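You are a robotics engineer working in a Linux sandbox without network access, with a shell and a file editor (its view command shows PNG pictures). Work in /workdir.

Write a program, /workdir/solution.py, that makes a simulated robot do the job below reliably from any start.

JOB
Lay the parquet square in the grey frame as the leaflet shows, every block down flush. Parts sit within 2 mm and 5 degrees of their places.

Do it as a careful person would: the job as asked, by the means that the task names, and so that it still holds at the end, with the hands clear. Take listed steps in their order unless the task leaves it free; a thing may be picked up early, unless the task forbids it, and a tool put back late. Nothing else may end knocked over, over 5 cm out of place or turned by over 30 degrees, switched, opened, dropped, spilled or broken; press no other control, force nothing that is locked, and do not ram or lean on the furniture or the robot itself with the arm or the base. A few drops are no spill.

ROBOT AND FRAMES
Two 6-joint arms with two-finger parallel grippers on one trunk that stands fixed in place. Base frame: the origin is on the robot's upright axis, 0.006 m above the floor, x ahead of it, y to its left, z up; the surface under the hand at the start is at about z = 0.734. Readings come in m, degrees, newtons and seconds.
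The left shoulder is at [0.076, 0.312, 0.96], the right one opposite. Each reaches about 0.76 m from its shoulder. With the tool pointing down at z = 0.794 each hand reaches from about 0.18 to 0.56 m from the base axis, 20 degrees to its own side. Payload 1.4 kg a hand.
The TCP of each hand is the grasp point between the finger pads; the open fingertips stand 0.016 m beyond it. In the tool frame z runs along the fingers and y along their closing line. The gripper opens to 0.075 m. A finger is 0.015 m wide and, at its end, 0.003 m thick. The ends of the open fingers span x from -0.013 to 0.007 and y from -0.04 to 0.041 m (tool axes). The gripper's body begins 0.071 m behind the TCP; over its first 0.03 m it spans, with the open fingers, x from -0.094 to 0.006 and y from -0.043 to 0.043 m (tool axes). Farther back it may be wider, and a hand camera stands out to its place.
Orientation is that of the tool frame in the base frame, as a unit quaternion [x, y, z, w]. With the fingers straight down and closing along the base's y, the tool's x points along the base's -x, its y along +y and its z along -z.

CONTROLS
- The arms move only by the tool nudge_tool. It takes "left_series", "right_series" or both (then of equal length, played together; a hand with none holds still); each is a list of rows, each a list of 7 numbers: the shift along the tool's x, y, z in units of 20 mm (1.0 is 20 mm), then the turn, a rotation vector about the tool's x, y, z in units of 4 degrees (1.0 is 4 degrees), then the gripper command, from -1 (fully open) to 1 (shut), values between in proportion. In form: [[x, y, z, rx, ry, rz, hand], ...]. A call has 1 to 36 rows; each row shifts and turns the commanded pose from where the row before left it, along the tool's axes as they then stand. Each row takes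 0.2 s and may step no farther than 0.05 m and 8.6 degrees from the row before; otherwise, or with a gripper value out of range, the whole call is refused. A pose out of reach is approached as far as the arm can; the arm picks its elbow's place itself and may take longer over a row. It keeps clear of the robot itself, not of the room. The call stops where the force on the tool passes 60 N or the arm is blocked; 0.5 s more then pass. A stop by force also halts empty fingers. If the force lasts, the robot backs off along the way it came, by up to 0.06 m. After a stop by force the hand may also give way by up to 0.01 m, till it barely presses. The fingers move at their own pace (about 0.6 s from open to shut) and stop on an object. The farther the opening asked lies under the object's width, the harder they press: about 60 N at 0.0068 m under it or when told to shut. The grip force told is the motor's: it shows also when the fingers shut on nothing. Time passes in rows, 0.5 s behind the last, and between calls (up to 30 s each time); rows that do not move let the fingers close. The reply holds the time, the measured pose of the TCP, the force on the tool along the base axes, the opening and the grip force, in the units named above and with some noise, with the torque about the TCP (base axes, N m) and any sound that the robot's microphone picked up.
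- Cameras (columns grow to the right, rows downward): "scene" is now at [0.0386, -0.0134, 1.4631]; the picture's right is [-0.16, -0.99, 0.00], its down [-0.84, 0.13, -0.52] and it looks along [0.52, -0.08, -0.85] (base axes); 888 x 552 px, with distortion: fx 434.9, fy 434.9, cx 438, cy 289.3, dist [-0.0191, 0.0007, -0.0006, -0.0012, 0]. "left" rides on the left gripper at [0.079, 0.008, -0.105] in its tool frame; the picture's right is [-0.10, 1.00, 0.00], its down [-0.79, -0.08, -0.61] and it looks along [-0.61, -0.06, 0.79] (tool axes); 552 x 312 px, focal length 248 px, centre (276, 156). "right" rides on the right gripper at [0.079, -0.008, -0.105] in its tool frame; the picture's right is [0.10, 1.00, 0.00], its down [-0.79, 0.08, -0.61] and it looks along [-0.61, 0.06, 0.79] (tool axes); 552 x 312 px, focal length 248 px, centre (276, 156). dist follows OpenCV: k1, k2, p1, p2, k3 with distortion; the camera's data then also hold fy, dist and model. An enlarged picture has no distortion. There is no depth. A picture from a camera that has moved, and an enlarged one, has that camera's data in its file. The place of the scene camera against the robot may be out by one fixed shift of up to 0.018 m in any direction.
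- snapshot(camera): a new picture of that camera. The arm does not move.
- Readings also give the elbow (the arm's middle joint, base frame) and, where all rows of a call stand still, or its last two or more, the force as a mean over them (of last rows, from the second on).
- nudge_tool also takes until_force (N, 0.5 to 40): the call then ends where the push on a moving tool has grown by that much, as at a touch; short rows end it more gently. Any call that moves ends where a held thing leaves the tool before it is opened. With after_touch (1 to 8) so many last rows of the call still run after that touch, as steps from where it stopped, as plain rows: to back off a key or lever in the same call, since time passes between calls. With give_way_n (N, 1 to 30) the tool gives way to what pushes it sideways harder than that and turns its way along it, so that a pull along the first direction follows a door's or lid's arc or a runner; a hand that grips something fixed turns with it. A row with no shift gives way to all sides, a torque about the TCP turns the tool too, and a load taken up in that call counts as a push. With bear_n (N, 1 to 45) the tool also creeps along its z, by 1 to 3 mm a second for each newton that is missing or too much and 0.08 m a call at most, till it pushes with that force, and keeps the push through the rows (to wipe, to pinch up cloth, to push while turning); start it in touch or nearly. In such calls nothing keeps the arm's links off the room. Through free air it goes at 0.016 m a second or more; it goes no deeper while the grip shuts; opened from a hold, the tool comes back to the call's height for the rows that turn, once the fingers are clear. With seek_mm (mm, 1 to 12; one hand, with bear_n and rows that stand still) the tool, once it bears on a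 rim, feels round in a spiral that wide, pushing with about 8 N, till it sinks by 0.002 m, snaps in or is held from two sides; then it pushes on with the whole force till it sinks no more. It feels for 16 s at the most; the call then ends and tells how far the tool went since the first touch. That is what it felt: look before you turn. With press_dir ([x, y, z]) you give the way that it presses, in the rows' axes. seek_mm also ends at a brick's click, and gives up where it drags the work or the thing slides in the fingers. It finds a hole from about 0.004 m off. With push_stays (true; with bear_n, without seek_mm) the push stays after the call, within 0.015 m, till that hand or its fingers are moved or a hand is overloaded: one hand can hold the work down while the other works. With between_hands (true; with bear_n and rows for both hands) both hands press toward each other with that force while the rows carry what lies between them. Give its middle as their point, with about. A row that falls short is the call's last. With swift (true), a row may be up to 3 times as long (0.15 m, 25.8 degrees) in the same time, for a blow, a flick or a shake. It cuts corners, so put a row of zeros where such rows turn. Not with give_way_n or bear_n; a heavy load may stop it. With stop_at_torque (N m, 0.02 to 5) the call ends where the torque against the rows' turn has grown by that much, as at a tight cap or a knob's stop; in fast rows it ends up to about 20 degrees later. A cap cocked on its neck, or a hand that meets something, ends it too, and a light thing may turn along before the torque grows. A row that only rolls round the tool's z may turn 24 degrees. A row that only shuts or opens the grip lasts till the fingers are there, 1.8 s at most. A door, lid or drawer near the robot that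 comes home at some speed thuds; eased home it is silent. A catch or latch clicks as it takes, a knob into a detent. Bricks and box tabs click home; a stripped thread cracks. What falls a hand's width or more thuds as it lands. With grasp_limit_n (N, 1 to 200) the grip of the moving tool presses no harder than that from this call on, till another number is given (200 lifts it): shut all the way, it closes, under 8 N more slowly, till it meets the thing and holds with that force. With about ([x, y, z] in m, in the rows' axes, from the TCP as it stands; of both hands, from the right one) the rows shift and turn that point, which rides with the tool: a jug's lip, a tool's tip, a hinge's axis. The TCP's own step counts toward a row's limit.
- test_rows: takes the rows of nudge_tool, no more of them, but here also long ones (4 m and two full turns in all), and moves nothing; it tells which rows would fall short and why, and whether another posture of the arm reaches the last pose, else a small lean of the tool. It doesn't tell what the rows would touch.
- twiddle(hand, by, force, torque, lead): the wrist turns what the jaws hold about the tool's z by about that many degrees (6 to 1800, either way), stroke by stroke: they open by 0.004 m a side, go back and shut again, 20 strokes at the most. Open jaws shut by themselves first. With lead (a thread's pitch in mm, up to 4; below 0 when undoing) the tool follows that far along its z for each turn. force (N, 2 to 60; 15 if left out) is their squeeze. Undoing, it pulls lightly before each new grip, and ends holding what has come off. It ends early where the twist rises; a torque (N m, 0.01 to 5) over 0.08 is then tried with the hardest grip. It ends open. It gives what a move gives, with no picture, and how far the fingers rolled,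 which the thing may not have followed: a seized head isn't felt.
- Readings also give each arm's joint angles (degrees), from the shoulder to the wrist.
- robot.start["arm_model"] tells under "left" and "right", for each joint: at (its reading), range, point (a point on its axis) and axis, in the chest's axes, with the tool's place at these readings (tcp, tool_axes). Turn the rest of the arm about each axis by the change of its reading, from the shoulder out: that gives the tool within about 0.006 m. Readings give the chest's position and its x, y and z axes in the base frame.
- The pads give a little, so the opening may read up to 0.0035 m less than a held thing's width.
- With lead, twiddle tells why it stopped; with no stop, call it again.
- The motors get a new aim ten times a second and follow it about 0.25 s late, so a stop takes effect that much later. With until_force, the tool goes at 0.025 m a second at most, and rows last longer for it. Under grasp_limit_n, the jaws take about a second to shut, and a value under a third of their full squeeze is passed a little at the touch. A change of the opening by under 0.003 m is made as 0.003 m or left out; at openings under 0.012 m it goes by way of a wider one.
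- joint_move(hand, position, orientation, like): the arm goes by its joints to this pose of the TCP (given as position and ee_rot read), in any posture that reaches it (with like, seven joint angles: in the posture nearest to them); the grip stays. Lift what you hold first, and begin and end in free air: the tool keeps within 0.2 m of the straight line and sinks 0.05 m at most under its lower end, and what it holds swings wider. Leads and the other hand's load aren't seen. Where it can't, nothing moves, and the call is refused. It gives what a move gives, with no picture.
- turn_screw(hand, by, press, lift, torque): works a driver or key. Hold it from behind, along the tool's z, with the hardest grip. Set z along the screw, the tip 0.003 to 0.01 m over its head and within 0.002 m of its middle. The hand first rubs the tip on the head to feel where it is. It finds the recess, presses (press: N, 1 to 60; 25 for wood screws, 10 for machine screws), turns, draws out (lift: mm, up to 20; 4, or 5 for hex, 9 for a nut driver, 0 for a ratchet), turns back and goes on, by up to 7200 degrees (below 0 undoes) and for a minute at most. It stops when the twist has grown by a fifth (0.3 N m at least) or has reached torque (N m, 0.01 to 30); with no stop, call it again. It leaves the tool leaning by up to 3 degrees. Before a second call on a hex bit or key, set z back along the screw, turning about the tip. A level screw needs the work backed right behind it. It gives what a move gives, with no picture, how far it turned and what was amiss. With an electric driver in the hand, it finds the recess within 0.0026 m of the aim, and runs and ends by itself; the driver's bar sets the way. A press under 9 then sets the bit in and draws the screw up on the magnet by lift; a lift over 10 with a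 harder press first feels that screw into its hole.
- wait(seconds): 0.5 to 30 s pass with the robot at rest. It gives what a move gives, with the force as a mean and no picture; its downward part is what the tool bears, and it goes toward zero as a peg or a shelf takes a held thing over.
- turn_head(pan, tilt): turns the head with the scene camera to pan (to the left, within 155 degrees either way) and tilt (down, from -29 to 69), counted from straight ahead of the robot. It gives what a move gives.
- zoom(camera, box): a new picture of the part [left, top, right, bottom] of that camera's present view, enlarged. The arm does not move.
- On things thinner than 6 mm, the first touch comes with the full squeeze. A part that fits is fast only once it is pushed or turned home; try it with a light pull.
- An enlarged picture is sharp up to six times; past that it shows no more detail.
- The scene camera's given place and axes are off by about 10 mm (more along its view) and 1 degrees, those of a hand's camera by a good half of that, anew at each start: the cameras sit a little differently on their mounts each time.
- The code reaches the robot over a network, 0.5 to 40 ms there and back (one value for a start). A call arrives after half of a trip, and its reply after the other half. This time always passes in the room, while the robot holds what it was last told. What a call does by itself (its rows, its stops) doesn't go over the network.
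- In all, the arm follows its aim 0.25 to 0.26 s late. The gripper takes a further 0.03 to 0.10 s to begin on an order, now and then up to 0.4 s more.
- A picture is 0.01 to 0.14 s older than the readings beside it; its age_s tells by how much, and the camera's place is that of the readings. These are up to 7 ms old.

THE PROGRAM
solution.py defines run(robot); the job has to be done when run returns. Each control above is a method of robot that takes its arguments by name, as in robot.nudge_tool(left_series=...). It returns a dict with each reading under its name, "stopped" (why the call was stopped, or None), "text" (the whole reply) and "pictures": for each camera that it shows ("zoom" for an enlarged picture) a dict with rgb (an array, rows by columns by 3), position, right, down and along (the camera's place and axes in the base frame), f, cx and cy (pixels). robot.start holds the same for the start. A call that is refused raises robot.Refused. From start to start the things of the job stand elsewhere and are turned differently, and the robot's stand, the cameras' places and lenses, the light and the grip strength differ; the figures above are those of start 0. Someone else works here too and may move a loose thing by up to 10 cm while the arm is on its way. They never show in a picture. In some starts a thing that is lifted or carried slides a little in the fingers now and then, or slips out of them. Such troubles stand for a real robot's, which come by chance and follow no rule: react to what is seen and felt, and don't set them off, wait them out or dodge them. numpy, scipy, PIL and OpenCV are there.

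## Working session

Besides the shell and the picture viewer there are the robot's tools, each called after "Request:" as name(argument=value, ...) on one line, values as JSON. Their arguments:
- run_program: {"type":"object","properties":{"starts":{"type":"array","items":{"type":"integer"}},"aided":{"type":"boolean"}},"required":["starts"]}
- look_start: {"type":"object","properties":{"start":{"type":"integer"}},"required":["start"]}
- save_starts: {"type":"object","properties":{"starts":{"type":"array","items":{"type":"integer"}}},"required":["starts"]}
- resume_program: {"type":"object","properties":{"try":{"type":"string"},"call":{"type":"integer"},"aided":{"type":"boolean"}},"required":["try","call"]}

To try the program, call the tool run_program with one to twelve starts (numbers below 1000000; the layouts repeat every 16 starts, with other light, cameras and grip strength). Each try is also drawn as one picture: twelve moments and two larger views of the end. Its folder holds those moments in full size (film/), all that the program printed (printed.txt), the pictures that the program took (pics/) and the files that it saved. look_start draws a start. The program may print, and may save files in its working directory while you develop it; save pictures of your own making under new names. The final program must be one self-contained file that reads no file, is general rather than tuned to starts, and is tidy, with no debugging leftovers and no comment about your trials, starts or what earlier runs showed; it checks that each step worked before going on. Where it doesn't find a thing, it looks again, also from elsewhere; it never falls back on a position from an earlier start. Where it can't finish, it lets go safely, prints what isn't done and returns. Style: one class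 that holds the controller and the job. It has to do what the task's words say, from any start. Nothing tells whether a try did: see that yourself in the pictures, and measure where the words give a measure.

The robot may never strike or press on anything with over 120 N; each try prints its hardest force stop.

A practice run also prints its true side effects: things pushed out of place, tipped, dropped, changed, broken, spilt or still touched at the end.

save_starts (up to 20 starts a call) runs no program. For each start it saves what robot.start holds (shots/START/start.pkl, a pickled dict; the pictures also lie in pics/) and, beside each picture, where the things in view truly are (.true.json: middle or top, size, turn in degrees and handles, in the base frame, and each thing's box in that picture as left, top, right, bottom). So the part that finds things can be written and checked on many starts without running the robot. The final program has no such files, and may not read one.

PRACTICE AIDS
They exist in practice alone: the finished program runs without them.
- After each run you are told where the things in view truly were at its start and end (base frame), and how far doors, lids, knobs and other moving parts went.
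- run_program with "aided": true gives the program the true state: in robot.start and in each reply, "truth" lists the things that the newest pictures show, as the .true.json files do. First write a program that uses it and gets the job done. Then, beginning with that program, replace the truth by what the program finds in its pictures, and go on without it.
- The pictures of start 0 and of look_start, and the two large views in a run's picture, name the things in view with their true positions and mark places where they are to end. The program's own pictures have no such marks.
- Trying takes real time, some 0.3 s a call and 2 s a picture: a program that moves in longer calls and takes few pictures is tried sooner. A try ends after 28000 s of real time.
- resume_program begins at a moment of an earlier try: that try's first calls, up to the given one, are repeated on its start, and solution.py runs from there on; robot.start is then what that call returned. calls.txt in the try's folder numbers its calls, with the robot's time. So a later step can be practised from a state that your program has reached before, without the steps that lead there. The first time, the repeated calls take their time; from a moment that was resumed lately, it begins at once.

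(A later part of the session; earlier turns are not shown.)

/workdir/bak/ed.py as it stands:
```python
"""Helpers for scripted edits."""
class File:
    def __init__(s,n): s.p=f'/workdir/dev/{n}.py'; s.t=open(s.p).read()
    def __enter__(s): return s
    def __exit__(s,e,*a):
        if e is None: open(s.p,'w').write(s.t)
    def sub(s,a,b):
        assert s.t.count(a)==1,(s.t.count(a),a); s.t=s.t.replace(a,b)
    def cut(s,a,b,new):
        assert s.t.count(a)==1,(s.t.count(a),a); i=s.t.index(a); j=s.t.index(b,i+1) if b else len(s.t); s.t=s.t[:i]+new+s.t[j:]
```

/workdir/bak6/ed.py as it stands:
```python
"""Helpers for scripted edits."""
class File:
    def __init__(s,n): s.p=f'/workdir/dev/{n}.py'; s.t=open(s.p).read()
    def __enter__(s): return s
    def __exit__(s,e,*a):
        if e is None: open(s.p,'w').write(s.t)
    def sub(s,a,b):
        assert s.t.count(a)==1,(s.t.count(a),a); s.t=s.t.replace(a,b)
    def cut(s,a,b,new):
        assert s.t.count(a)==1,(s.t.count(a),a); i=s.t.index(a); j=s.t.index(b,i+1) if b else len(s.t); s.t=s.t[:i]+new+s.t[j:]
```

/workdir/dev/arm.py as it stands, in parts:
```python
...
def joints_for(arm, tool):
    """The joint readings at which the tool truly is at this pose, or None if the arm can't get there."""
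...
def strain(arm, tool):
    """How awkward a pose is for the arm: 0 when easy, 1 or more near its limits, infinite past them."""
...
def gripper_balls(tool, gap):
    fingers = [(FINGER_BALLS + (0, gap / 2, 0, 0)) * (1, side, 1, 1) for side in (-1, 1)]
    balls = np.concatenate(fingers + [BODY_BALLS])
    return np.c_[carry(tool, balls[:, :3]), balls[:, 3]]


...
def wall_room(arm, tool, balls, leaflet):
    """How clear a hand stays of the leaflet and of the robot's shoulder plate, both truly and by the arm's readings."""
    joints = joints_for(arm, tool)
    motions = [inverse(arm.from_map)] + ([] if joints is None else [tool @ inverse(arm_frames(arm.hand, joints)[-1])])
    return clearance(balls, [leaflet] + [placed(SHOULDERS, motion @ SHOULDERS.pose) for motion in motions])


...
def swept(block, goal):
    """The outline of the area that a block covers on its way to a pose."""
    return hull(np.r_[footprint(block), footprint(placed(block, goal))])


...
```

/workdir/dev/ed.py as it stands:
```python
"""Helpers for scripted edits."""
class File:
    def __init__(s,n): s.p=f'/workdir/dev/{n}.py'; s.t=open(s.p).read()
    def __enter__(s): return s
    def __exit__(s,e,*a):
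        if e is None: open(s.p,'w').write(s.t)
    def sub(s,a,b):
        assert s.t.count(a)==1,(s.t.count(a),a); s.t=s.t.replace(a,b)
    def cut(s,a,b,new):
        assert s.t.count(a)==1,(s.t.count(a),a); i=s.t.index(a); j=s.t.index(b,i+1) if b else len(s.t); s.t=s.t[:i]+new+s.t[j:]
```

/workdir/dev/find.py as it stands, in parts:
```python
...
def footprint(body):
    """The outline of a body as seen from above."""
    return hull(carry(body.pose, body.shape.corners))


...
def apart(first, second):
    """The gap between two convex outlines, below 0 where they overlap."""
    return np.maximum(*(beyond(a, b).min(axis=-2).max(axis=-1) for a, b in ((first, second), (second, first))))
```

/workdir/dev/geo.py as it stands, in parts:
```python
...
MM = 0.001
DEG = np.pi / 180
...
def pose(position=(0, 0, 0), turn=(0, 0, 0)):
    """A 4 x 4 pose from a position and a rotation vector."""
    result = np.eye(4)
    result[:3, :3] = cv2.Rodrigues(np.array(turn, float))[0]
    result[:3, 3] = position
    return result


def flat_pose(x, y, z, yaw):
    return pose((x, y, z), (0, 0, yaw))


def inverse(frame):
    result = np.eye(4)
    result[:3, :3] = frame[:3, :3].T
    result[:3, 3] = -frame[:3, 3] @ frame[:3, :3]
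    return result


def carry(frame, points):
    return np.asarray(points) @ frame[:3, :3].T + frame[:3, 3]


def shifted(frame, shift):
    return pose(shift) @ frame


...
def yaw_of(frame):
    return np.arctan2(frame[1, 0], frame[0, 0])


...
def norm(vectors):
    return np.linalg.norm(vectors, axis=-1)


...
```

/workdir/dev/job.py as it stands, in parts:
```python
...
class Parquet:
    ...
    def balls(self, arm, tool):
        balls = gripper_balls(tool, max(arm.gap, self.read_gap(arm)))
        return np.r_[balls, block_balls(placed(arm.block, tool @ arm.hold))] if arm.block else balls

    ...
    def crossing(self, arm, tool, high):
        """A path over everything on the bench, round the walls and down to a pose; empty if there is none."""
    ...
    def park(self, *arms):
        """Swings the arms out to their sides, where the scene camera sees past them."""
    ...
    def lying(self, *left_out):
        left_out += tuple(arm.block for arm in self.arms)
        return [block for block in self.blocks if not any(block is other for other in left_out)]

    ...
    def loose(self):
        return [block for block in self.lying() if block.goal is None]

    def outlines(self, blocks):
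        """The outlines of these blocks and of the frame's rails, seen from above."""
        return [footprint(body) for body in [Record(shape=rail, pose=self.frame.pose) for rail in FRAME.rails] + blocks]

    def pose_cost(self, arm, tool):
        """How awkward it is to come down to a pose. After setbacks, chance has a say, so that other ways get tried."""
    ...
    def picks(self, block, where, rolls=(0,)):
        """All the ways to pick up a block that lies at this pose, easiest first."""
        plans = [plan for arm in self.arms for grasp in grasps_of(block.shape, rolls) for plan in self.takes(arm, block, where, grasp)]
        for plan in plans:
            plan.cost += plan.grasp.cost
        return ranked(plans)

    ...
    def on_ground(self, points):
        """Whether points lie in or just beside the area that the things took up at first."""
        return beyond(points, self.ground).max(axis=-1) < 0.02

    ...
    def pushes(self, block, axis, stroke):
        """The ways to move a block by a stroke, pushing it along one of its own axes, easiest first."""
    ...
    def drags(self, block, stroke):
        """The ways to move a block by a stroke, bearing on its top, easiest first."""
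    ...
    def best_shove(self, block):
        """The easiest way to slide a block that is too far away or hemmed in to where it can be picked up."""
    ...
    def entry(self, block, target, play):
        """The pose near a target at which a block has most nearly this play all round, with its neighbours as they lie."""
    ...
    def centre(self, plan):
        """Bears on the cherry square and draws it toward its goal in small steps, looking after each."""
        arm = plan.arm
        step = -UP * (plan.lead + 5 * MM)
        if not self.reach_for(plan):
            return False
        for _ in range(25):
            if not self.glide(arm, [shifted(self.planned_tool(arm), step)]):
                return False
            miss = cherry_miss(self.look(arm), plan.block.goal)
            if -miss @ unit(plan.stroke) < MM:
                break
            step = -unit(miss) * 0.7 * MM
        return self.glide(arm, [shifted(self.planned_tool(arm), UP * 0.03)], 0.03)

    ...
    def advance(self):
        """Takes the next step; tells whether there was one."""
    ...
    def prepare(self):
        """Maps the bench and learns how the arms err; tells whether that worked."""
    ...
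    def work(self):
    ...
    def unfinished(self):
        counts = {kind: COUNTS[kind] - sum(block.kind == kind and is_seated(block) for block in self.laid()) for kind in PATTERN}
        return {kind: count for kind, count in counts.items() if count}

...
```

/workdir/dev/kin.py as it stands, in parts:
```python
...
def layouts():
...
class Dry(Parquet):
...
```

```bash
cd /workdir && python3 dev/brief.py runs/034_* | sed 's/=>/\n=>/g' | cut -c1-300
```

```text
== runs/034_start38 
=> trace cherry<0.1 -1.2 18.7 y-0.1 t0.3> add_block cherry <-0.1 -1.4 19.0 y-0.1 t0.0> 0 
=> trace maple<38.4 -20.3 18.9 y-90.4 t0.2> add_block maple <38.3 -20.3 19.0 y89.9 t0.0> 0 
=> trace maple<-19.7 -39.3 19.1 y179.8 t0.4> add_block maple <-19.9 -39.3 19.0 y179.9 t0.0> 1 
=> NO:cherry0.75/0.75/0.73 trace maple<-39.0 19.9 19.2 y90.0 t0.5> add_block maple <-39.0 19.8 19.0 y90.0 t0.0> 2 
=> trace maple<20.2 38.8 19.1 y0.0 t0.2> add_block maple <20.1 38.9 19.0 y-180.0 t0.0> 1 
=> trace walnut<67.1 8.8 19.0 y-90.5 t0.6> add_block walnut <67.7 9.7 19.0 y-89.3 t0.0> 1 
=> NO:oak0.78/0.78/0.78 trace walnut<10.6 -67.0 19.3 y179.5 t0.5> add_block walnut <10.2 -67.1 19.0 y179.7 t0.0> 1 
=> NO:maple0.82/0.82/0.82 NO:maple0.75/0.75/0.74 trace walnut<-66.6 -9.1 19.2 y89.5 t0.3> add_block walnut <-66.1 -8.8 19.0 y89.9 t0.0> 1 
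=> trace walnut<-9.7 66.1 19.4 y-0.3 t2.1> add_block walnut <-9.4 66.3 19.0 y179.9 t0.0> 2 
=> trace oak<0.2 -95.7 19.1 y180.0 t0.3> add_block oak <0.3 -95.6 19.1 y180.0 t0.0> 0 
=> NO:walnut0.74/0.74/0.74 NO:walnut0.88/0.88/0.95 trace oak<-95.3 0.1 19.0 y90.0 t0.0> add_block oak <-95.4 0.2 19.0 y90.0 t0.0> 0 
=> trace oak<96.0 -0.4 19.0 y-89.9 t0.7> add_block oak <95.8 -0.3 19.0 y-90.0 t0.0> 0 
=> trace oak<0.5 95.6 19.4 y-0.0 t0.4> add_block oak <0.8 95.5 19.0 y-0.0 t0.0> 0
91 poke r cherry@-0,-1 c1 [0.01 0.01 0. ] TOP  
=> 
cherry [0.9 0.9] 
100 centre r cherry@1,0 c1 [-0. -0. -0.] TOP  
=> 
cherry [0.8 0.9] 
110 centre r cherry@1,0 c1 [-0. -0. -0.] TOP  
=> 
cherry [0.9 0.9] 
120 centre r cherry@1,0 c1 [-0. -0. -0.] TOP  
=> 
cherry [0.1 0.8] 
152 check_flush  c0.1 m-0.1 m0.4 m0.4 m0.2 w0.2 w0.8 w0.4 w0.8 o0.2 o0.1 o0.4 o0.5
real 362 s, robot 244 s 
final c(0.2 0.4) m(0.6 1.6) m(0.4 1.2) m(0.8 0.9) m(1.2 0.9) o(-0.2 0.7) o(0.2 0.3) o(0.4 1.0) o(0.6 0.6) w(0.1 2.2) w(-1.4 0.3) w(0.4 -0.2) w(-0.1 -0.5) 
```

```bash
cd /workdir && sed -i 's/if -miss @ unit(plan.stroke) < MM:/if -miss @ unit(plan.stroke) < 0.6 * MM:/' dev/job.py; python3 dev/brief.py runs/028_* | grep -E "==|NO:|trace|->|STOPPED|L0|put_away|check_flush|sweep .+[a-z]|(\(.*){9}" | cut -c1-330
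```

```text
== runs/028_start21 => 
412 check_flush  c0.2 m0.3 m0.5 m0.4 m0.5 w1.4 w0.0 w0.3 w-0.1 o0.4 o0.1 o0.4 o0.7
final c(0.2 -0.5) m(0.1 0.2) m(0.7 0.2) m(-0.3 1.3) m(1.4 0.9) o(-0.4 0.7) o(0.0 0.4) o(0.4 0.4) o(-0.2 0.9) w(-1.3 0.3) w(0.9 -0.4) w(-0.6 2.3) w(1.0 1.4) 
== runs/028_start23 => 
47 lay r c7 short0.096 NO:oak0.15/0.42/0.45
50 ->  
50 put_away  STOPPED stopped in row 1 (right hand): the held thing left t -> travel False -> put False => trace oak<0.6 -1.5 19.0 y-90.1 t0.0> add_block oak <0.2 1.9 19.1 y-94.3 t0.0> 0
441 check_flush  c0.3 m0.6 m0.4 m0.2 m0.3 w0.1 w0.5 w0.6 w0.4 o0.2 o-0.0 o0.6 o0.5
final c(-0.4 -0.6) m(1.0 0.7) m(-0.2 0.8) m(1.4 1.1) m(1.1 0.8) o(0.2 0.3) o(-0.3 0.8) o(0.7 0.7) o(0.1 0.8) w(0.9 0.2) w(-0.5 -0.1) w(0.0 0.3) w(-0.5 0.1) 
== runs/028_start29 => 
374 check_flush  c0.3 m0.3 m0.5 m0.3 m0.1 w0.3 w1.0 w1.7 w0.5 o0.1 o0.5 o-0.4 o0.2
final c(1.1 -0.9) m(0.4 -0.1) m(-0.2 1.0) m(1.3 1.3) m(0.7 1.6) o(0.1 0.3) o(0.5 0.7) o(-0.6 0.5) o(-0.4 0.9) w(-0.0 -0.7) w(0.0 1.3) w(-0.4 0.7) w(0.1 2.0) 
== runs/028_start30 => 
15 calibrate  -> travel False
205 lay l c3 STOPPED stopped in row 13 (left hand): the held thing left t -> travel False
206 ->   => trace walnut<-110.2 254.8 7.2 y-44.2 t0.0> add_block walnut <-106.4 272.9 7.1 y148.2 t0.0> 0
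398 check_flush  c0.0 m0.2 m0.5 m0.3 m0.2 w0.7 w0.8 w-0.2 w0.3 o0.4 o0.5 o-0.0 o0.7
final c(1.7 0.7) m(-0.3 -0.1) m(1.2 0.3) m(-0.1 1.8) m(1.5 1.2) o(0.5 0.3) o(0.7 0.5) o(-0.8 0.6) o(-0.2 0.9) w(-0.5 0.0) w(0.5 -0.1) w(1.4 -0.1) w(-0.4 2.1) 
== runs/028_start32 => 
161 pick l walnut@2,479 c0 [-7,0,33,0] NO:walnut0.00/0.00
164 ->   => trace walnut<1.8 479.4 7.1 y-51.6 t0.0> add_block walnut <12.1 541.9 7.2 y127.8 t0.0> 0
439 check_flush  c0.3 m0.3 m0.2 m0.7 m0.3 w0.0 w0.5 w-0.1 w0.4 o0.2 o0.2 o0.5 o0.4
final c(1.0 0.5) m(-0.5 -0.6) m(1.2 -0.5) m(1.2 1.2) m(-0.4 1.6) o(0.2 0.3) o(-0.8 0.6) o(0.5 0.5) o(-0.4 1.0) w(0.2 -0.3) w(-1.8 0.3) w(1.4 -0.1) w(-0.4 2.2) 
== runs/028_start33 => 
133 relay   => NO:walnut0.48/0.48/0.39 NO:walnut0.46/0.48/0.43 trace walnut<100.8 266.4 7.2 y177.5 t0.0> add_block walnut <159.6 263.7 7.2 y176.2 t0.0> 0
500 check_flush  c-0.0 m0.0 m0.3 m0.8 m0.5 w-0.2 w0.0 w-0.0 w0.6 o0.1 o0.1 o0.6 o0.2
final c(0.4 -1.0) m(1.3 0.5) m(0.6 1.3) m(0.8 0.8) m(-0.3 1.0) o(-0.1 0.7) o(0.1 0.2) o(0.6 0.7) o(0.6 1.0) w(0.2 -0.7) w(-0.9 1.3) w(-0.5 0.4) w(0.2 0.1) 
== runs/028_start34 => 
424 check_flush  c0.4 m0.5 m0.5 m0.6 m0.8 w-0.2 w1.6 w0.2 w-0.1 o0.5 o0.4 o1.0 o0.4
final c(-0.3 -1.1) m(0.9 1.2) m(-0.8 1.1) m(-0.6 1.2) m(1.1 1.1) o(-0.6 0.4) o(0.2 0.7) o(-0.5 0.6) o(-0.4 0.8) w(0.1 -0.3) w(0.0 0.2) w(-0.1 0.1) w(0.0 0.0) 
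== runs/028_start35 => 
420 check_flush  c0.4 m0.1 m0.8 m0.7 m0.7 w0.9 w-0.3 w0.1 w0.1 o0.5 o0.2 o0.4 o1.2
final c(0.6 0.1) m(0.2 0.8) m(0.4 1.0) m(1.0 0.4) m(1.1 1.1) o(-0.1 0.7) o(0.3 0.2) o(-0.1 1.0) o(0.3 0.5) w(-1.4 0.3) w(0.6 -0.7) w(0.5 1.3) w(-0.7 1.9) 
== runs/028_start36 => 
328 lay r c2 STOPPED stopped in row 6 (right hand): the held thing left t -> travel False
329 ->   => trace maple<-152.3 295.3 7.2 y-145.9 t0.0> add_block maple <-156.1 294.7 7.2 y34.1 t0.0> 0
343 lay l c2 STOPPED stopped in row 12 (left hand): the held thing left t -> travel False
344 ->   => trace maple<-107.6 409.6 7.2 y129.4 t0.0> add_block maple <-116.5 446.8 7.2 y126.5 t0.0> 0
456 check_flush  c0.3 m0.3 m0.3 m0.2 m0.3 w1.0 w-0.5 w0.5 w-0.2 o0.1 o0.1 o1.8 o0.1
final c(0.9 -0.4) m(-0.2 1.1) m(0.4 0.8) m(0.7 1.6) m(1.4 0.5) o(-0.1 0.3) o(-0.8 0.7) o(0.3 0.4) o(-0.5 1.0) w(0.6 0.0) w(-0.1 -0.7) w(-0.9 0.3) w(0.0 2.4) 
== runs/028_start37 => 
267 relay  NO:walnut0.00/0.50 -> pick False => trace walnut<95.7 208.9 7.3 y125.9 t0.0> add_block walnut <47.3 291.2 7.2 y125.7 t0.0> 0
422 check_flush  c0.5 m0.4 m0.5 m0.4 m0.3 w0.6 w-0.2 w0.7 w1.1 o0.1 o0.2 o0.5 o-0.1
final c(0.2 1.6) m(0.6 -0.3) m(0.2 0.0) m(-0.2 0.3) m(1.4 1.1) o(-0.2 0.7) o(0.7 0.4) o(0.7 0.4) o(-0.0 1.1) w(0.2 0.4) w(-0.6 -0.7) w(-1.1 0.2) w(1.1 1.1) 
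== runs/028_start38 => 
15 calibrate  -> travel False
85 pick r oak@-24,-335 c0 [-5,180,-12,0] L0.71 NO:oak0.00/0.62
88 ->   => trace oak<-24.1 -334.8 7.3 y178.3 t0.0> add_block oak <74.3 -326.0 7.2 y178.2 t0.0> 0
428 check_flush  c-0.2 m0.0 m0.4 m0.5 m0.3 w0.2 w0.8 w0.5 w0.8 o0.2 o0.1 o0.4 o0.6
final c(0.1 -1.2) m(1.3 0.4) m(0.7 1.2) m(0.8 1.0) m(1.2 0.8) o(-0.2 0.7) o(0.2 0.3) o(0.4 1.0) o(0.6 0.6) w(-0.0 2.0) w(-0.9 0.4) w(0.4 -0.2) w(-0.1 -0.5) 
== runs/028_start39 => 
122 lay r c0 STOPPED stopped in row 8 (right hand): the held thing left t -> travel False
123 ->   => trace oak<-13.7 -181.2 7.2 y-171.9 t0.0> add_block oak <-15.8 -177.2 7.3 y-168.3 t0.0> 0
178 pick l walnut@-74,365 c0 [-2,0,12,0] L0.74 NO:walnut0.14/0.19
181 ->   => trace walnut<-74.5 365.1 7.0 y9.0 t0.0> add_block walnut <-113.5 332.5 7.2 y8.7 t0.0> 0
409 check_flush  c0.5 m0.5 m0.3 m0.2 m0.3 w-0.3 w0.4 w0.6 w0.5 o0.3 o0.3 o0.7 o0.7
final c(1.2 0.7) m(1.0 0.7) m(-0.4 0.5) m(1.5 1.1) m(-0.3 1.7) o(0.2 0.2) o(-0.4 0.9) o(0.5 0.6) o(0.1 1.0) w(0.3 -0.6) w(1.1 0.4) w(-1.3 0.3) w(-0.5 0.5) 
```

```bash
cd /workdir && cat dev/kin.py; sed -n 20,98p dev/arm.py
```

```text
"""Kinematic dry run of the planner on the true layouts (no physics, no vision)."""
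import sys,time,os; sys.path.insert(0,'/workdir/dev')
from job import *
import pickle,data
def layouts():
    p='/workdir/tmp/layouts.pkl'
    if os.path.exists(p): return pickle.load(open(p,'rb'))
    F=pickle.load(open('/workdir/tmp/frames.pkl','rb')); A=pickle.load(open('/workdir/tmp/align.pkl','rb')); L={}
    for s in range(16):
        D=data.load(s); w=make_view(data.wide(D)); G=flat_pose(*F[s][:3,3],yaw_of(F[s])); w.pose=G@inverse(F[s])@w.pose
        lf=find_leaflet(w,Record(shape=FRAME,pose=G))
        L[s]=dict(frame=A[s]@G,leaflet=A[s]@lf.pose,blocks=[(t['name'].split()[0],t['centre'],t['yaw']) for t in D['truth'] if t['name'].split()[0] in SHAPES])
        for f in __import__('glob').glob(f'/workdir/runs/00[57]_start{s}/log.pkl'): pass
    pickle.dump(L,open(p,'wb')); return L
class Dry(Parquet):
    def __init__(s,L,seed):
        s.q={h:PARKED*(SIDE[h],1,1,1,1,1) for h in SIDE}
        super().__init__(Record(start=None,Refused=KeyError)); r=np.random.default_rng(seed); s.out=[]
        X=pose((*r.normal(size=2)*.005*(seed>0),r.uniform(-.01,.01)*(seed>0)))
        s.frame=Record(shape=FRAME,pose=X@L['frame']); s.leaflet=Record(shape=LEAFLET,pose=X@L['leaflet']); s.bench=s.frame.pose[2,3]-PLATE
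        for k,c,y in L['blocks']: s.add_block(k,flat_pose(*(X[:2,3]+c[:2]),s.bench+THICK,y*DEG+np.pi))
        for a in s.arms: a.errors[0]=r.normal(size=6)*2*DEG*(seed>0); a.parked=True
    def read_joints(s,h): return s.q[h]
    def read_gap(s,a): return width_of(s.now) if a.gap==0 and s.now else a.gap
    now=None
    def drive(s,a,path):
        if any(q is None for q in path): s.out.append('UNREACH'); return False
        if a.block:
            P=np.array([(true_tool(a.hand,a.errors,q)@a.hold)[:3,3] for q in [a.plan]+path]); s.edge=min(s.edge,min(cv2.pointPolygonTest(s.ground.astype(np.float32),tuple(p[:2]),True) for p in P)); s.fast=max(s.fast,norm(np.diff(P,axis=0)).max())
        s.jump=max(s.jump,np.abs(np.diff([a.plan]+path,axis=0)).max())
        a.plan=s.q[a.hand]=path[-1]; return True
    edge=1; fast=0; jump=0
    def find_workplace(s): return True
    def survey(s,*a):
        for b in s.blocks: b.doubted=False
    def sweep(s): pass
    def check_flush(s): pass
    def find_fingers(s,a): a.camera=1
    def look(s,a): return Record(placed=True)
    def close_up(s,*a): return []
    def refresh(s,b,*a,**k): b.doubted=False; return True
    def pick(s,p):
        s.now=p.block; r=super().pick(p); s.out.append('%s%s%.0f%s'%(p.block.kind[0].upper(),p.arm.hand[0],p.cost,'' if r else '!')); return r
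    def lay(s,p): r=super().lay(p); s.out[-1]+='>%.0f%s%s'%(p.cost,'s%d'%(p.short/MM) if p.short else '','' if r else '!'); return r
    def put(s,p): r=super().put(p); s.out[-1]+='>put%s%.0f%s'%('(%d,%d,%d)'%(*(inverse(s.frame.pose)@p.pose)[:2,3]/MM,yaw_of(p.pose)/DEG) if p.block.kind=='oak' else '',p.cost,'' if r else '!'); return r
    def poke(s,p): s.now=None; r=super().poke(p); s.out.append('poke%s%.0f/%d%s'%(p.block.kind[0],p.cost,norm(p.stroke)/MM,'' if r else '!')); return r
if __name__=='__main__':
    L=layouts(); seed=int(sys.argv[1])
    for k in map(int,sys.argv[2:]):
        t=time.time(); j=Dry(L[k],seed*(k+1)); n=len(j.blocks); j.prepare(); j.work(); print(k,n,j.unfinished(),'%.0fs edge%.0f fast%.0f jump%.0f'%(time.time()-t,j.edge/MM,j.fast/MM,j.jump/DEG),' '.join(j.out[:30]),flush=True)
    return errors[0] + errors[1] * (joints - MID_JOINTS) + errors[2] * loads + errors[LOCAL]


def end_errors(errors):
    return MID_BENCH @ pose(errors[5, :3], errors[5, 3:]) @ inverse(MID_BENCH), pose(errors[6, :3], errors[6, 3:])


def true_tool(hand, errors, joints):
    base, tool = end_errors(errors)
    return base @ arm_frames(hand, joints + joint_errors(errors, joints))[-1] @ tool


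def joints_for(arm, tool):
    """The joint readings at which the tool truly is at this pose, or None if the arm can't get there."""
    bent = arm_joints(arm.hand, arm.from_map @ tool @ arm.from_tool)
    if bent is None:
        return None
    joints = bent - joint_errors(arm.errors, bent - joint_errors(arm.errors, bent))
    return joints if np.all((joints > JOINT_LOW) & (joints < JOINT_HIGH)) else None


def strain(arm, tool):
    """How awkward a pose is for the arm: 0 when easy, 1 or more near its limits, infinite past them."""
    joints = joints_for(arm, tool)
    if joints is None:
        return np.inf
    both = np.array([joints, joints + arm.errors[0]])
    spare = (np.minimum(both - JOINT_LOW, JOINT_HIGH - both).min(axis=0) / DEG - (3, 3, 14, 3, 3, 3)) / (10, 10, 25, 10, 10, 10)
    return np.sum(np.clip(1 - spare, 0, 1) ** 2) * 1.5 if spare.min() > 0 else np.inf


def difference(first, second):
    return np.r_[first[:3, 3] - second[:3, 3], turn_of(first @ inverse(second))]


def lines(arm, tools, pace):
    """The joints along straight ways of the tool through these poses."""
    path = []
    for first, last in zip(tools, tools[1:]):
        step = difference(last, first)
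        count = int(max(norm(step[:3]), 0.2 * norm(step[3:])) / pace) + 1
        path += [joints_for(arm, between(first, last, (k + 1) / count)) for k in range(count)]
    return path


def eased(first, last, count):
    return [first + (last - first) * np.sin(k / count * np.pi / 2) ** 2 for k in range(1, count + 1)]


def toward(arm, tool, shift):
    """The pose shifted that far, or as nearly as the arm can."""
    tools = (shifted(tool, shift * share) for share in np.linspace(1, 0.1, 10))
    return next((other for other in tools if joints_for(arm, other) is not None), tool)


def rows_between(first, last, gap):
    """The rows of nudge_tool that lead from one commanded pose to another."""
    step = difference(last, first)
    count = int(max(norm(step[:3]) / 0.045, norm(step[3:]) / (8 * DEG))) + 1
    steps = [inverse(between(first, last, k / count)) @ between(first, last, (k + 1) / count) for k in range(count)]
    return [np.r_[step[:3, 3] / 0.02, turn_of(step) / (4 * DEG), 1 - 2 * gap / FULL_GAP].tolist() for step in steps]


def error_effects(arm, joints):
    """How each of the arm's unknowns, at its expected size, shifts and turns the tool."""
    trials = [arm.errors] + [arm.errors + 1e-3 * UNKNOWNS * one.reshape(UNKNOWNS.shape) for one in np.eye(UNKNOWNS.size)]
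    tools = [true_tool(arm.hand, errors, joints + errors[BACKLASH] * arm.way) for errors in trials]
    return np.array([difference(tool, tools[0]) for tool in tools[1:]]).T / 1e-3


def forget(arm, joints):
    """Fades the local errors by how far the arm has gone since they were seen."""
    keep = np.ones(UNKNOWNS.shape)
    keep[LOCAL] = 0.9 * np.exp(-norm(joints - arm.looked_from) / (40 * DEG))
    arm.errors, arm.looked_from = arm.errors * keep, joints
    arm.doubt = arm.doubt * np.outer(keep, keep) + np.diag(1 - keep.ravel() ** 2)


def hide_arm(view, hand, links, gap):
```

```bash
cd /workdir && cat > tmp/l1.py <<'E'
import sys,pickle; sys.path.insert(0,'dev')
from kin import *
L=layouts(); im=np.full((1300,1500,3),255,np.uint8); C=dict(oak=(0,140,255),walnut=(40,40,90),maple=(0,190,0),cherry=(0,0,255))
for k,l in L.items():
    F=l['frame']; lf=inverse(F)@l['leaflet']
    far=max((min(norm(np.array(c[:2])-(.076,s*.312)) for s in (-1,1)),kd) for kd,c,y in l['blocks'])
    print(k,(F[:2,3]/MM).round(),'%.1f'%(yaw_of(F)/DEG),'robot in frame',(inverse(F)[:2,3]/MM).round(),'leaflet',(lf[:2,3]/MM).round(),'far %.3f %s'%far,'minx %.3f'%min(c[0] for _,c,_ in l['blocks']))
    for T,oy in ((np.eye(4),850),(inverse(F),980)):
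        px=lambda P:np.c_[800-P[:,1]*1000,oy-P[:,0]*1000].astype(np.int32)
        cv2.polylines(im,[px(footprint(Record(shape=FRAME,pose=T@F)))],True,(200,200,200))
        for kd,c,y in l['blocks']: cv2.polylines(im,[px(footprint(Record(shape=SHAPES[kd],pose=T@flat_pose(*c,y*DEG+np.pi))))],True,C[kd])
cv2.imwrite('tmp/z.png',im)
E
python3 tmp/l1.py
```

```text
0 [525. -55.] -4.8 robot in frame [-527.   11.] leaflet [204. -77.] far 0.607 maple minx 0.346
1 [ 498. -211.] -6.2 robot in frame [-518.  156.] leaflet [229. -28.] far 0.700 walnut minx 0.318
2 [458. 155.] 14.6 robot in frame [-482.  -35.] leaflet [175. -59.] far 0.554 walnut minx 0.213
3 [ 436. -180.] -7.1 robot in frame [-455.  124.] leaflet [239.  76.] far 0.608 cherry minx 0.312
4 [501. -83.] 0.9 robot in frame [-499.   91.] leaflet [225. -76.] far 0.597 walnut minx 0.318
5 [ 472. -137.] -4.0 robot in frame [-480.  104.] leaflet [187. -56.] far 0.564 walnut minx 0.319
6 [ 430. -179.] -6.2 robot in frame [-447.  131.] leaflet [178. -86.] far 0.565 cherry minx 0.287
7 [489. -48.] 12.3 robot in frame [-467.  150.] leaflet [195. -73.] far 0.533 oak minx 0.258
8 [477.  43.] 11.9 robot in frame [-476.   56.] leaflet [180. 114.] far 0.529 oak minx 0.236
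9 [416.  46.] 2.7 robot in frame [-418.  -26.] leaflet [203. -52.] far 0.594 walnut minx 0.229
10 [436.  61.] 15.0 robot in frame [-437.   54.] leaflet [182.   8.] far 0.473 oak minx 0.214
11 [542. -94.] -1.1 robot in frame [-544.   84.] leaflet [222. -10.] far 0.641 walnut minx 0.382
12 [ 419. -122.] -8.5 robot in frame [-432.   60.] leaflet [ 207. -126.] far 0.581 walnut minx 0.254
13 [465.  16.] -2.1 robot in frame [-464.  -33.] leaflet [239. 105.] far 0.552 cherry minx 0.287
14 [433. -28.] 11.6 robot in frame [-419.  114.] leaflet [191.   9.] far 0.535 oak minx 0.217
15 [532. -53.] 2.2 robot in frame [-530.   74.] leaflet [213.  29.] far 0.566 oak minx 0.343
```

View /workdir/tmp/z.png

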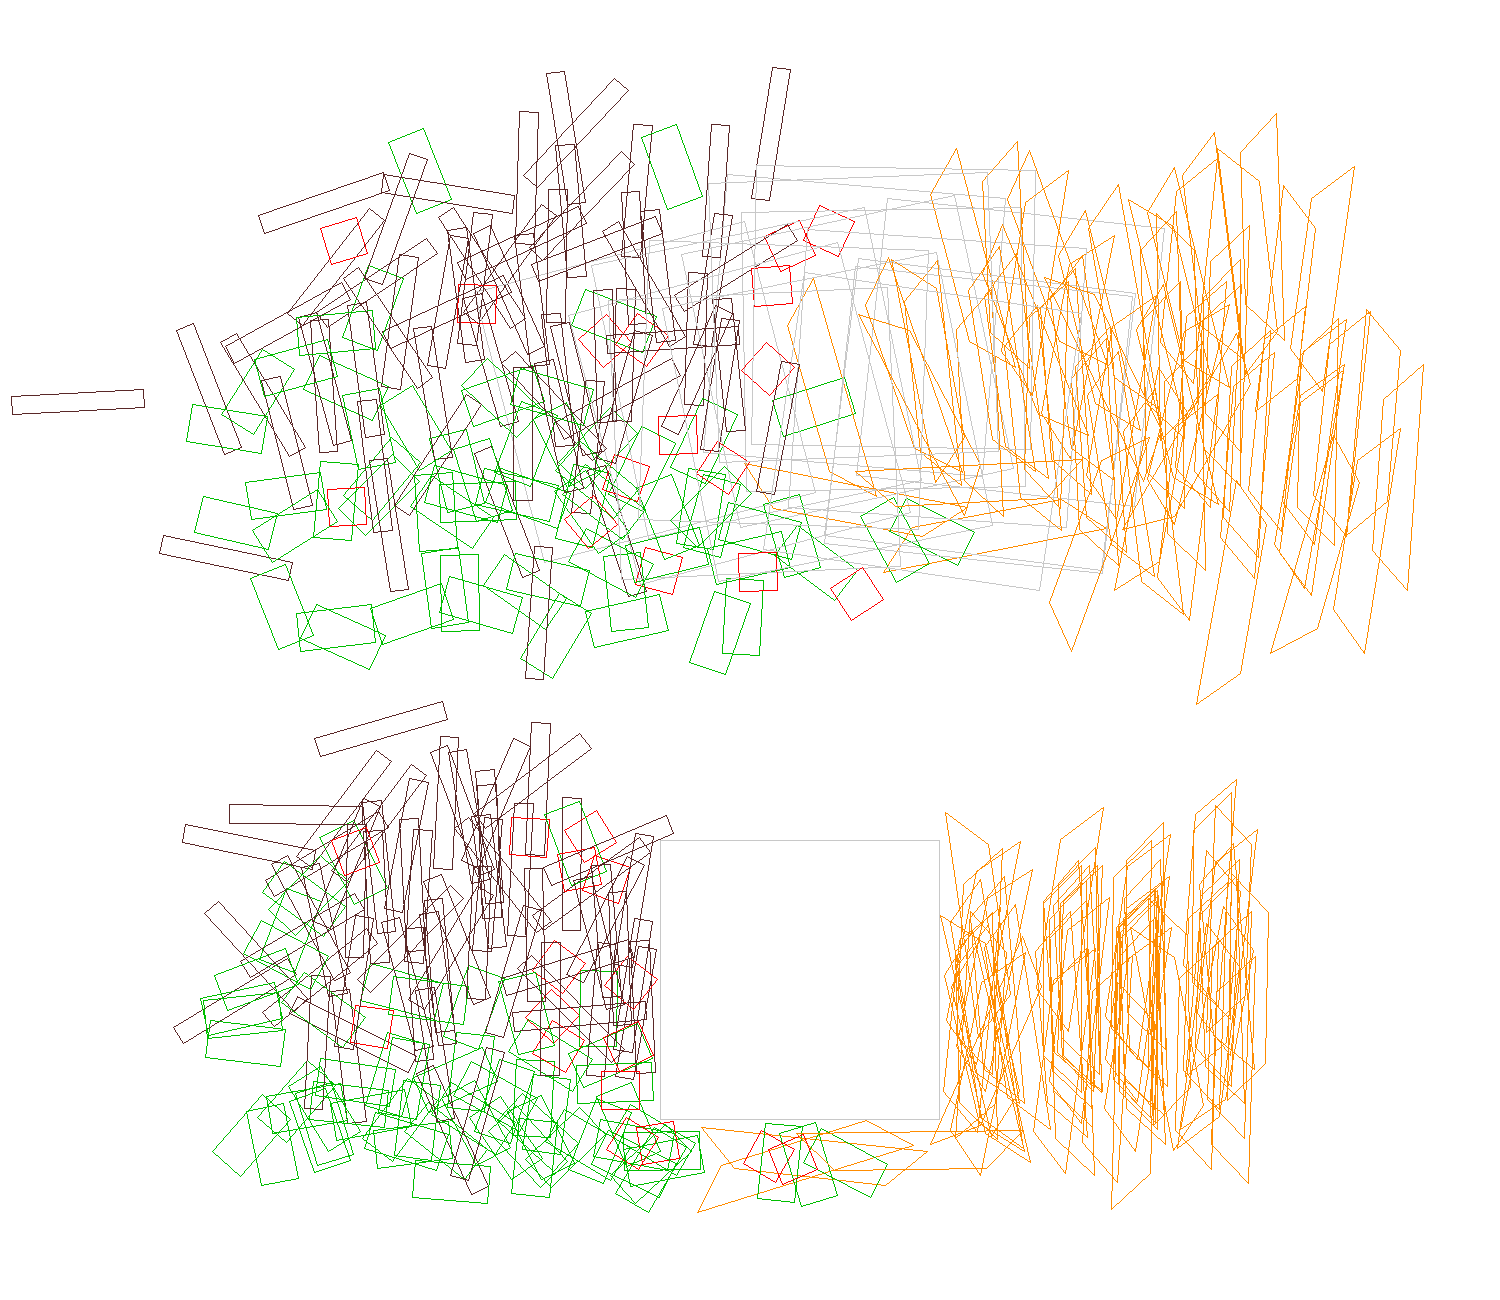

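```bash
cd /workdir && cat > tmp/l2.py <<'E'
import sys,pickle; sys.path.insert(0,'dev')
from kin import *
L=layouts()
def make(n):
    r=np.random.default_rng(n); a,b,c=r.integers(16,size=3)
    F=L[b]['frame']@flat_pose(*r.normal(size=2)*(.01,.03),0,r.normal()*3*DEG); X=F@inverse(L[a]['frame'])
    return dict(frame=F,leaflet=F@inverse(L[c]['frame'])@L[c]['leaflet'],blocks=[(k,carry(X,p),y+yaw_of(X)/DEG) for k,p,y in L[a]['blocks']])
if __name__=='__main__':
  for n in eval(sys.argv[1]):
    l=make(n); t=time.time(); j=Dry(l,n+1); ok=j.prepare(); j.work(); u=j.unfinished()
    if u or not ok or len(j.out)>24 or len(sys.argv)>2:
        print(n,ok,u,'frame',(l['frame'][:2,3]/MM).round(),'%.0f'%(yaw_of(l['frame'])/DEG),len(j.out),' '.join(j.out[-5:]),[(b.kind[0],*(b.pose[:2,3]/MM).round().astype(int).tolist(),round(yaw_of(b.pose)/DEG)) for b in j.loose() if b.kind==next(iter(u),0)],flush=True)
    else: print(n,'ok',len(j.out),flush=True)
E
export OMP_NUM_THREADS=1; (timeout 560 python3 tmp/l2.py "range(0,100,2)" > tmp/l2a.txt &) ; timeout 560 python3 tmp/l2.py "range(1,100,2)" > tmp/l2b.txt; sleep 5; cat tmp/l2a.txt tmp/l2b.txt | grep -c " ok "; cat tmp/l2a.txt tmp/l2b.txt | grep -v " ok "
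```

```text
72
3 True {'walnut': np.int64(1), 'maple': 4, 'cherry': 1} frame [ 500. -228.] -8 9 Wr0>2 Wl5>put0 Wr0>0 Wl1>put0 Wr0>0 [('w', 727, 249, 82)]
7 True {'maple': np.int64(1), 'cherry': 1} frame [441.  34.] 14 90 pokem10/130! pokem8/130! pokem9/130! pokem9/90! pokem8/130! [('m', 182, 372, 86)]
47 True {'walnut': np.int64(1), 'maple': 4, 'cherry': 1} frame [ 522. -152.] -5 11 Wr0>2 Wl0>2 Wl2>put0!>put0 Wl2>put0 Wr0>1 [('w', 735, 98, -8)]
```

```bash
cd /workdir; cat > tmp/l3.py <<'E'
import sys; sys.path.insert(0,'tmp')
from l2 import *
for n in eval(sys.argv[1]):
    l=make(n); j=Dry(l,n+1); j.prepare()
    while len(j.out)<25 and j.advance(): pass
    u=j.unfinished(); b=[b for b in j.loose() if b.kind==next(iter(u))][0]; print(n,' '.join(j.out[-12:]),(b.pose[:3,3]/MM).round(),'leaflet',(footprint(j.leaflet)/MM).round().tolist())
    print('offsets',(j.arms[0].errors[0]/DEG).round(1))
    others = j.outlines(j.lying(b) + [j.leaflet])
    for axis, distance in itertools.product(np.r_[np.eye(3)[:2], -np.eye(3)[:2]], (0.025, 0.05, 0.09, 0.13)):
        stroke = b.pose[:3, :3] @ axis * distance; goal = shifted(b.pose, stroke)
        r=[all(apart(swept(b, goal), other) > -MM for other in others), j.on_ground(goal[:2, 3]),len(j.picks(b, goal)),len(j.pushes(b, axis, stroke)),len(j.drags(b, stroke))]
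        if r[2] or r[3] or r[4]: print((stroke/MM).round(),*r)
    if n==3:
      for a in j.arms[:1]:
        for x in np.arange(.68,.8,.01): print('%.2f:%d'%(x,sum(j.pose_cost(a,shifted(s,(x,.25,j.bench+THICK+5*MM)))<np.inf for s in SLANTS)),end=' ')
E
python3 tmp/l3.py 3,47,7; sed -n 1,101p dev/geo.py | grep -n "^[A-Z_]* =" 
```

```text
3 Or0>3 Or0>0 Or0>0 Or0>0 Wr0>2 Wl5>put0 Wr0>0 Wl1>put0 Wr0>0 [727. 249. 760.] leaflet [[852.0, -140.0], [849.0, -139.0], [711.0, -106.0], [614.0, -515.0], [617.0, -515.0], [755.0, -548.0]]
offsets [ 1.3 -3.3 -0.  -1.2  0.3 -3.2]
[ 4. 25.  0.] True [ True] 0 29 28
[ 7. 49.  0.] True [ True] 0 28 28
[13. 89.  0.] True [False] 0 25 26
[ 18. 129.   0.] True [False] 0 23 18
[-25.   4.   0.] True [ True] 0 16 28
[-49.   7.   0.] True [ True] 0 15 28
[-89.  13.   0.] True [ True] 0 14 27
[-129.   18.    0.] True [ True] 0 14 24
[ -4. -25.   0.] True [ True] 0 27 28
[ -7. -49.   0.] True [ True] 0 26 26
[-13. -89.   0.] True [ True] 0 26 26
[ -18. -129.    0.] True [ True] 0 23 21
[25. -4.  0.] True [ True] 0 20 17
[49. -7.  0.] True [False] 0 9 9
0.68:46 0.69:41 0.70:41 0.71:34 0.72:32 0.73:28 0.74:25 0.75:18 0.76:14 0.77:10 0.78:9 0.79:5 47 Or0>5s60 pokeo2/59 Or0>1 Or0>0 Or0>0 Wl6>put0 Wr0>2 Wl0>2 Wl2>put0!>put0 Wl2>put0 Wr0>1 [735.  98. 762.] leaflet [[868.0, -250.0], [845.0, 169.0], [841.0, 169.0], [699.0, 161.0], [722.0, -258.0], [726.0, -258.0]]
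offsets [ 2.8  0.3 -2.   1.7 -1.3  0.8]
[13. 89.  0.] False [ True] 0 0 6
[ 18. 129.   0.] False [ True] 0 0 19
[-25.   4.   0.] False [ True] 0 0 21
[-50.   7.   0.] False [ True] 2 0 19
[-89.  13.   0.] False [ True] 10 0 17
[-129.   18.    0.] False [ True] 18 0 17
[ -4. -25.   0.] False [ True] 0 0 19
[ -7. -50.   0.] False [ True] 0 0 16
[-13. -89.   0.] False [ True] 0 0 14
7 pokem8/90! pokem8/90! pokem9/130! pokem8/130! pokem8/90! pokem9/130! pokem10/90! pokem9/130! pokem8/90! pokem9/130! pokem9/90! pokem9/90! [182. 372. 757.] leaflet [[790.0, -99.0], [708.0, 313.0], [569.0, 285.0], [565.0, 284.0], [648.0, -128.0], [787.0, -100.0]]
offsets [-0.7 -4.6 -0.4 -1.9  1.8  1.9]
[ 2. 25.  0.] True [ True] 0 10 6
[ 3. 50.  0.] True [ True] 0 9 6
[ 6. 90.  0.] True [ True] 6 8 6
[  8. 130.   0.] True [ True] 12 7 4
[-25.   2.   0.] True [ True] 0 9 2
[ -2. -25.   0.] True [ True] 0 13 6
[ -3. -50.   0.] True [ True] 0 13 5
[ -6. -90.   0.] True [ True] 0 9 4
[  -8. -130.    0.] True [ True] 0 6 4
[25. -2.  0.] True [ True] 0 0 6
[50. -3.  0.] True [ True] 0 0 4
[90. -6.  0.] True [ True] 72 0 0
[130.  -8.   0.] True [ True] 74 0 0
9:MM = 0.001
10:DEG = np.pi / 180
11:UP = np.array([0.0, 0.0, 1.0])
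12:SIDE = {"left": 1, "right": -1}
15:JOINT_LOW = np.array([-140, -88, 22, -88, -88, -118]) * DEG
16:JOINT_HIGH = np.array([140, 118, 175, 88, 88, 118]) * DEG
17:UPPER_ARM = 0.264
18:FOREARM = np.array([-0.06, 0.0, 0.245])
19:WRIST_LINK = 0.074
20:WRIST_TO_TCP = np.array([0.044, 0.0, 0.1663])
21:FULL_GAP = 0.075
```

```bash
cd /workdir && cat > tmp/l4.py <<'E'
import sys; sys.path.insert(0,'tmp')
from l2 import *
n=7; l=make(n); j=Dry(l,n+1); j.prepare()
while not(j.out and j.out[-1].startswith('pokem')) and j.advance(): pass
print(j.out); b=[b for b in j.loose() if b.kind=='maple'][0]
p=j.best_shove(b); a=p.arm; a.gap=FULL_GAP; print((p.start[:3,3]/MM).round(),p.start[:3,:3].round(2),p.stroke,a.parked)
for h in (0,.022,.046,.07,.1):
    t=shifted(p.start,UP*h); q=joints_for(a,t); print(h,None if q is None else (q/DEG).round(),wall_room(a,t,j.balls(a,t),j.leaflet))
print((a.plan/DEG).round())
r0=j.route
def route(*x): r=r0(*x); print('%.0f'%(r[1]/MM),end=' '); return r
j.route=route; print(len(j.crossing(a,shifted(p.start,UP*.046),False)))
j.park(a); print(); print(len(j.crossing(a,shifted(p.start,UP*.046),True)))
E
python3 tmp/l4.py
```

```text
['Or0>6s72', 'pokeo2/71', 'Or0>0', 'Ol1>0', 'Or0>put(-150,-190,129)0', 'Or0>0', 'Wl0>0', 'Wl0>1', 'Wl0>0', 'Wl0>0', 'Mr3>2', 'Ml3>3', 'Ml0>0', 'pokem8/90!']
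[195. 371. 774.] [[-0.07 -0.61 -0.79]
 [-0.98 -0.11  0.17]
 [-0.19  0.79 -0.59]] [0.0080493  0.12975056 0.        ] False
0 [ 18.  51. 117.  69. -26. -87.] 0.018155906790244564
0.022 [ 18.  46. 118.  73. -26. -87.] 0.005391503833044126
0.046 [ 18.  42. 118.  77. -26. -87.] -0.006280921278467633
0.07 [ 18.  38. 117.  82. -26. -87.] -0.011851897788657001
0.1 [ 18.  34. 116.  88. -26. -87.] -0.007909289559853122
[-27.  59.  65.  63.  -2. -43.]
-11 -30 -11 -11 -11 -30 -11 -30 -11 -41 -inf -11 -inf -41 -inf -41 -inf -30 -11 -inf -inf -41 -inf -inf -inf 0
100 
-8 -10 -inf -8 -8 -10 -inf -10 -inf -26 -inf -8 -8 -27 -inf -27 -inf -10 -inf -10 -inf -26 -inf -25 -inf 0
```

```bash
cd /workdir/dev && python3 - <<'E'
from ed import File
with File('job') as f:
    f.cut('''        cost = strain(arm, tool)
        room = wall_room''','''        return cost + min(self.setbacks''','''        tools = tool, shifted(tool, UP * 0.045)
        if any(strain(arm, each) == np.inf for each in tools):
            return np.inf
        room = min(wall_room(arm, each, gripper_balls(each, 0.06), self.leaflet) for each in tools)
        if room < 0.017:
            return np.inf
        cost = max(strain(arm, each) for each in tools) + max(0.038 - room, 0) / (6 * MM)
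''')
    f.cut('''    def best_shove(self, block):''','''    def entry(''','''    def best_shove(self, block):
        """The easiest way to slide a block that is out of reach or hemmed in to where it can be picked up, or else nearer there."""
        others = self.outlines(self.lying(block) + [self.leaflet])
        plans = []
        for axis, distance in itertools.product(np.r_[np.eye(3)[:2], -np.eye(3)[:2]], (0.025, 0.05, 0.09, 0.13)):
            stroke = block.pose[:3, :3] @ axis * distance
            goal = shifted(block.pose, stroke)
            nearer = remoteness(goal) < remoteness(block.pose) - 0.5 * distance
            blocked = any(apart(swept(block, goal), other) < min(apart(footprint(block), other), 0) - MM for other in others)
            if blocked or not (nearer or self.on_ground(goal[:2, 3])):
                continue
            picks = self.picks(block, goal)
            if picks or nearer:
                for plan in self.pushes(block, axis, stroke)[:1] + self.drags(block, stroke)[:1]:
                    plan.cost += (picks[0].cost if picks else 15 + 100 * remoteness(goal)) + 20 * distance
                    plans.append(plan)
        return next(iter(ranked(plans)), None)

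''')
with File('arm') as f:
    f.sub('''def ranked(plans):''','''def remoteness(where):
    """How far a pose lies outside the area in which the hands work with ease."""
    return norm(where[:2, 3] - np.clip(where[:2, 3], (0.32, -0.4), (0.46, 0.4)))


def ranked(plans):''')
E
cd ..; export OMP_NUM_THREADS=1; (timeout 570 python3 tmp/l2.py "range(76,200,2)" > tmp/l2a.txt &) ; python3 tmp/l2.py 3,7,47 v; timeout 480 python3 tmp/l2.py "range(77,200,2)" > tmp/l2b.txt; sleep 5; cat tmp/l2a.txt tmp/l2b.txt | grep -c " ok "; cat tmp/l2a.txt tmp/l2b.txt | grep -v " ok "
```

```text
3 True {} frame [ 500. -228.] -8 19 Ml0>put0 Mr0>0 Ml0>put0 Mr0>0 Cr0>0 []
7 True {'maple': np.int64(1), 'cherry': 1} frame [441.  34.] 14 13 Wl0>0 Wl0>0 Mr3>2 Ml3>3 Ml0>0 [('m', 182, 372, 86)]
47 True {} frame [ 522. -152.] -5 23 Ml0>put0 Mr0>0 pokec3/50 Cl1>put0 Cr0>0 []
Still running in the background as job /tmp/bash_jobs.1000/c0ec8a2fe35e (pid 8546).
```

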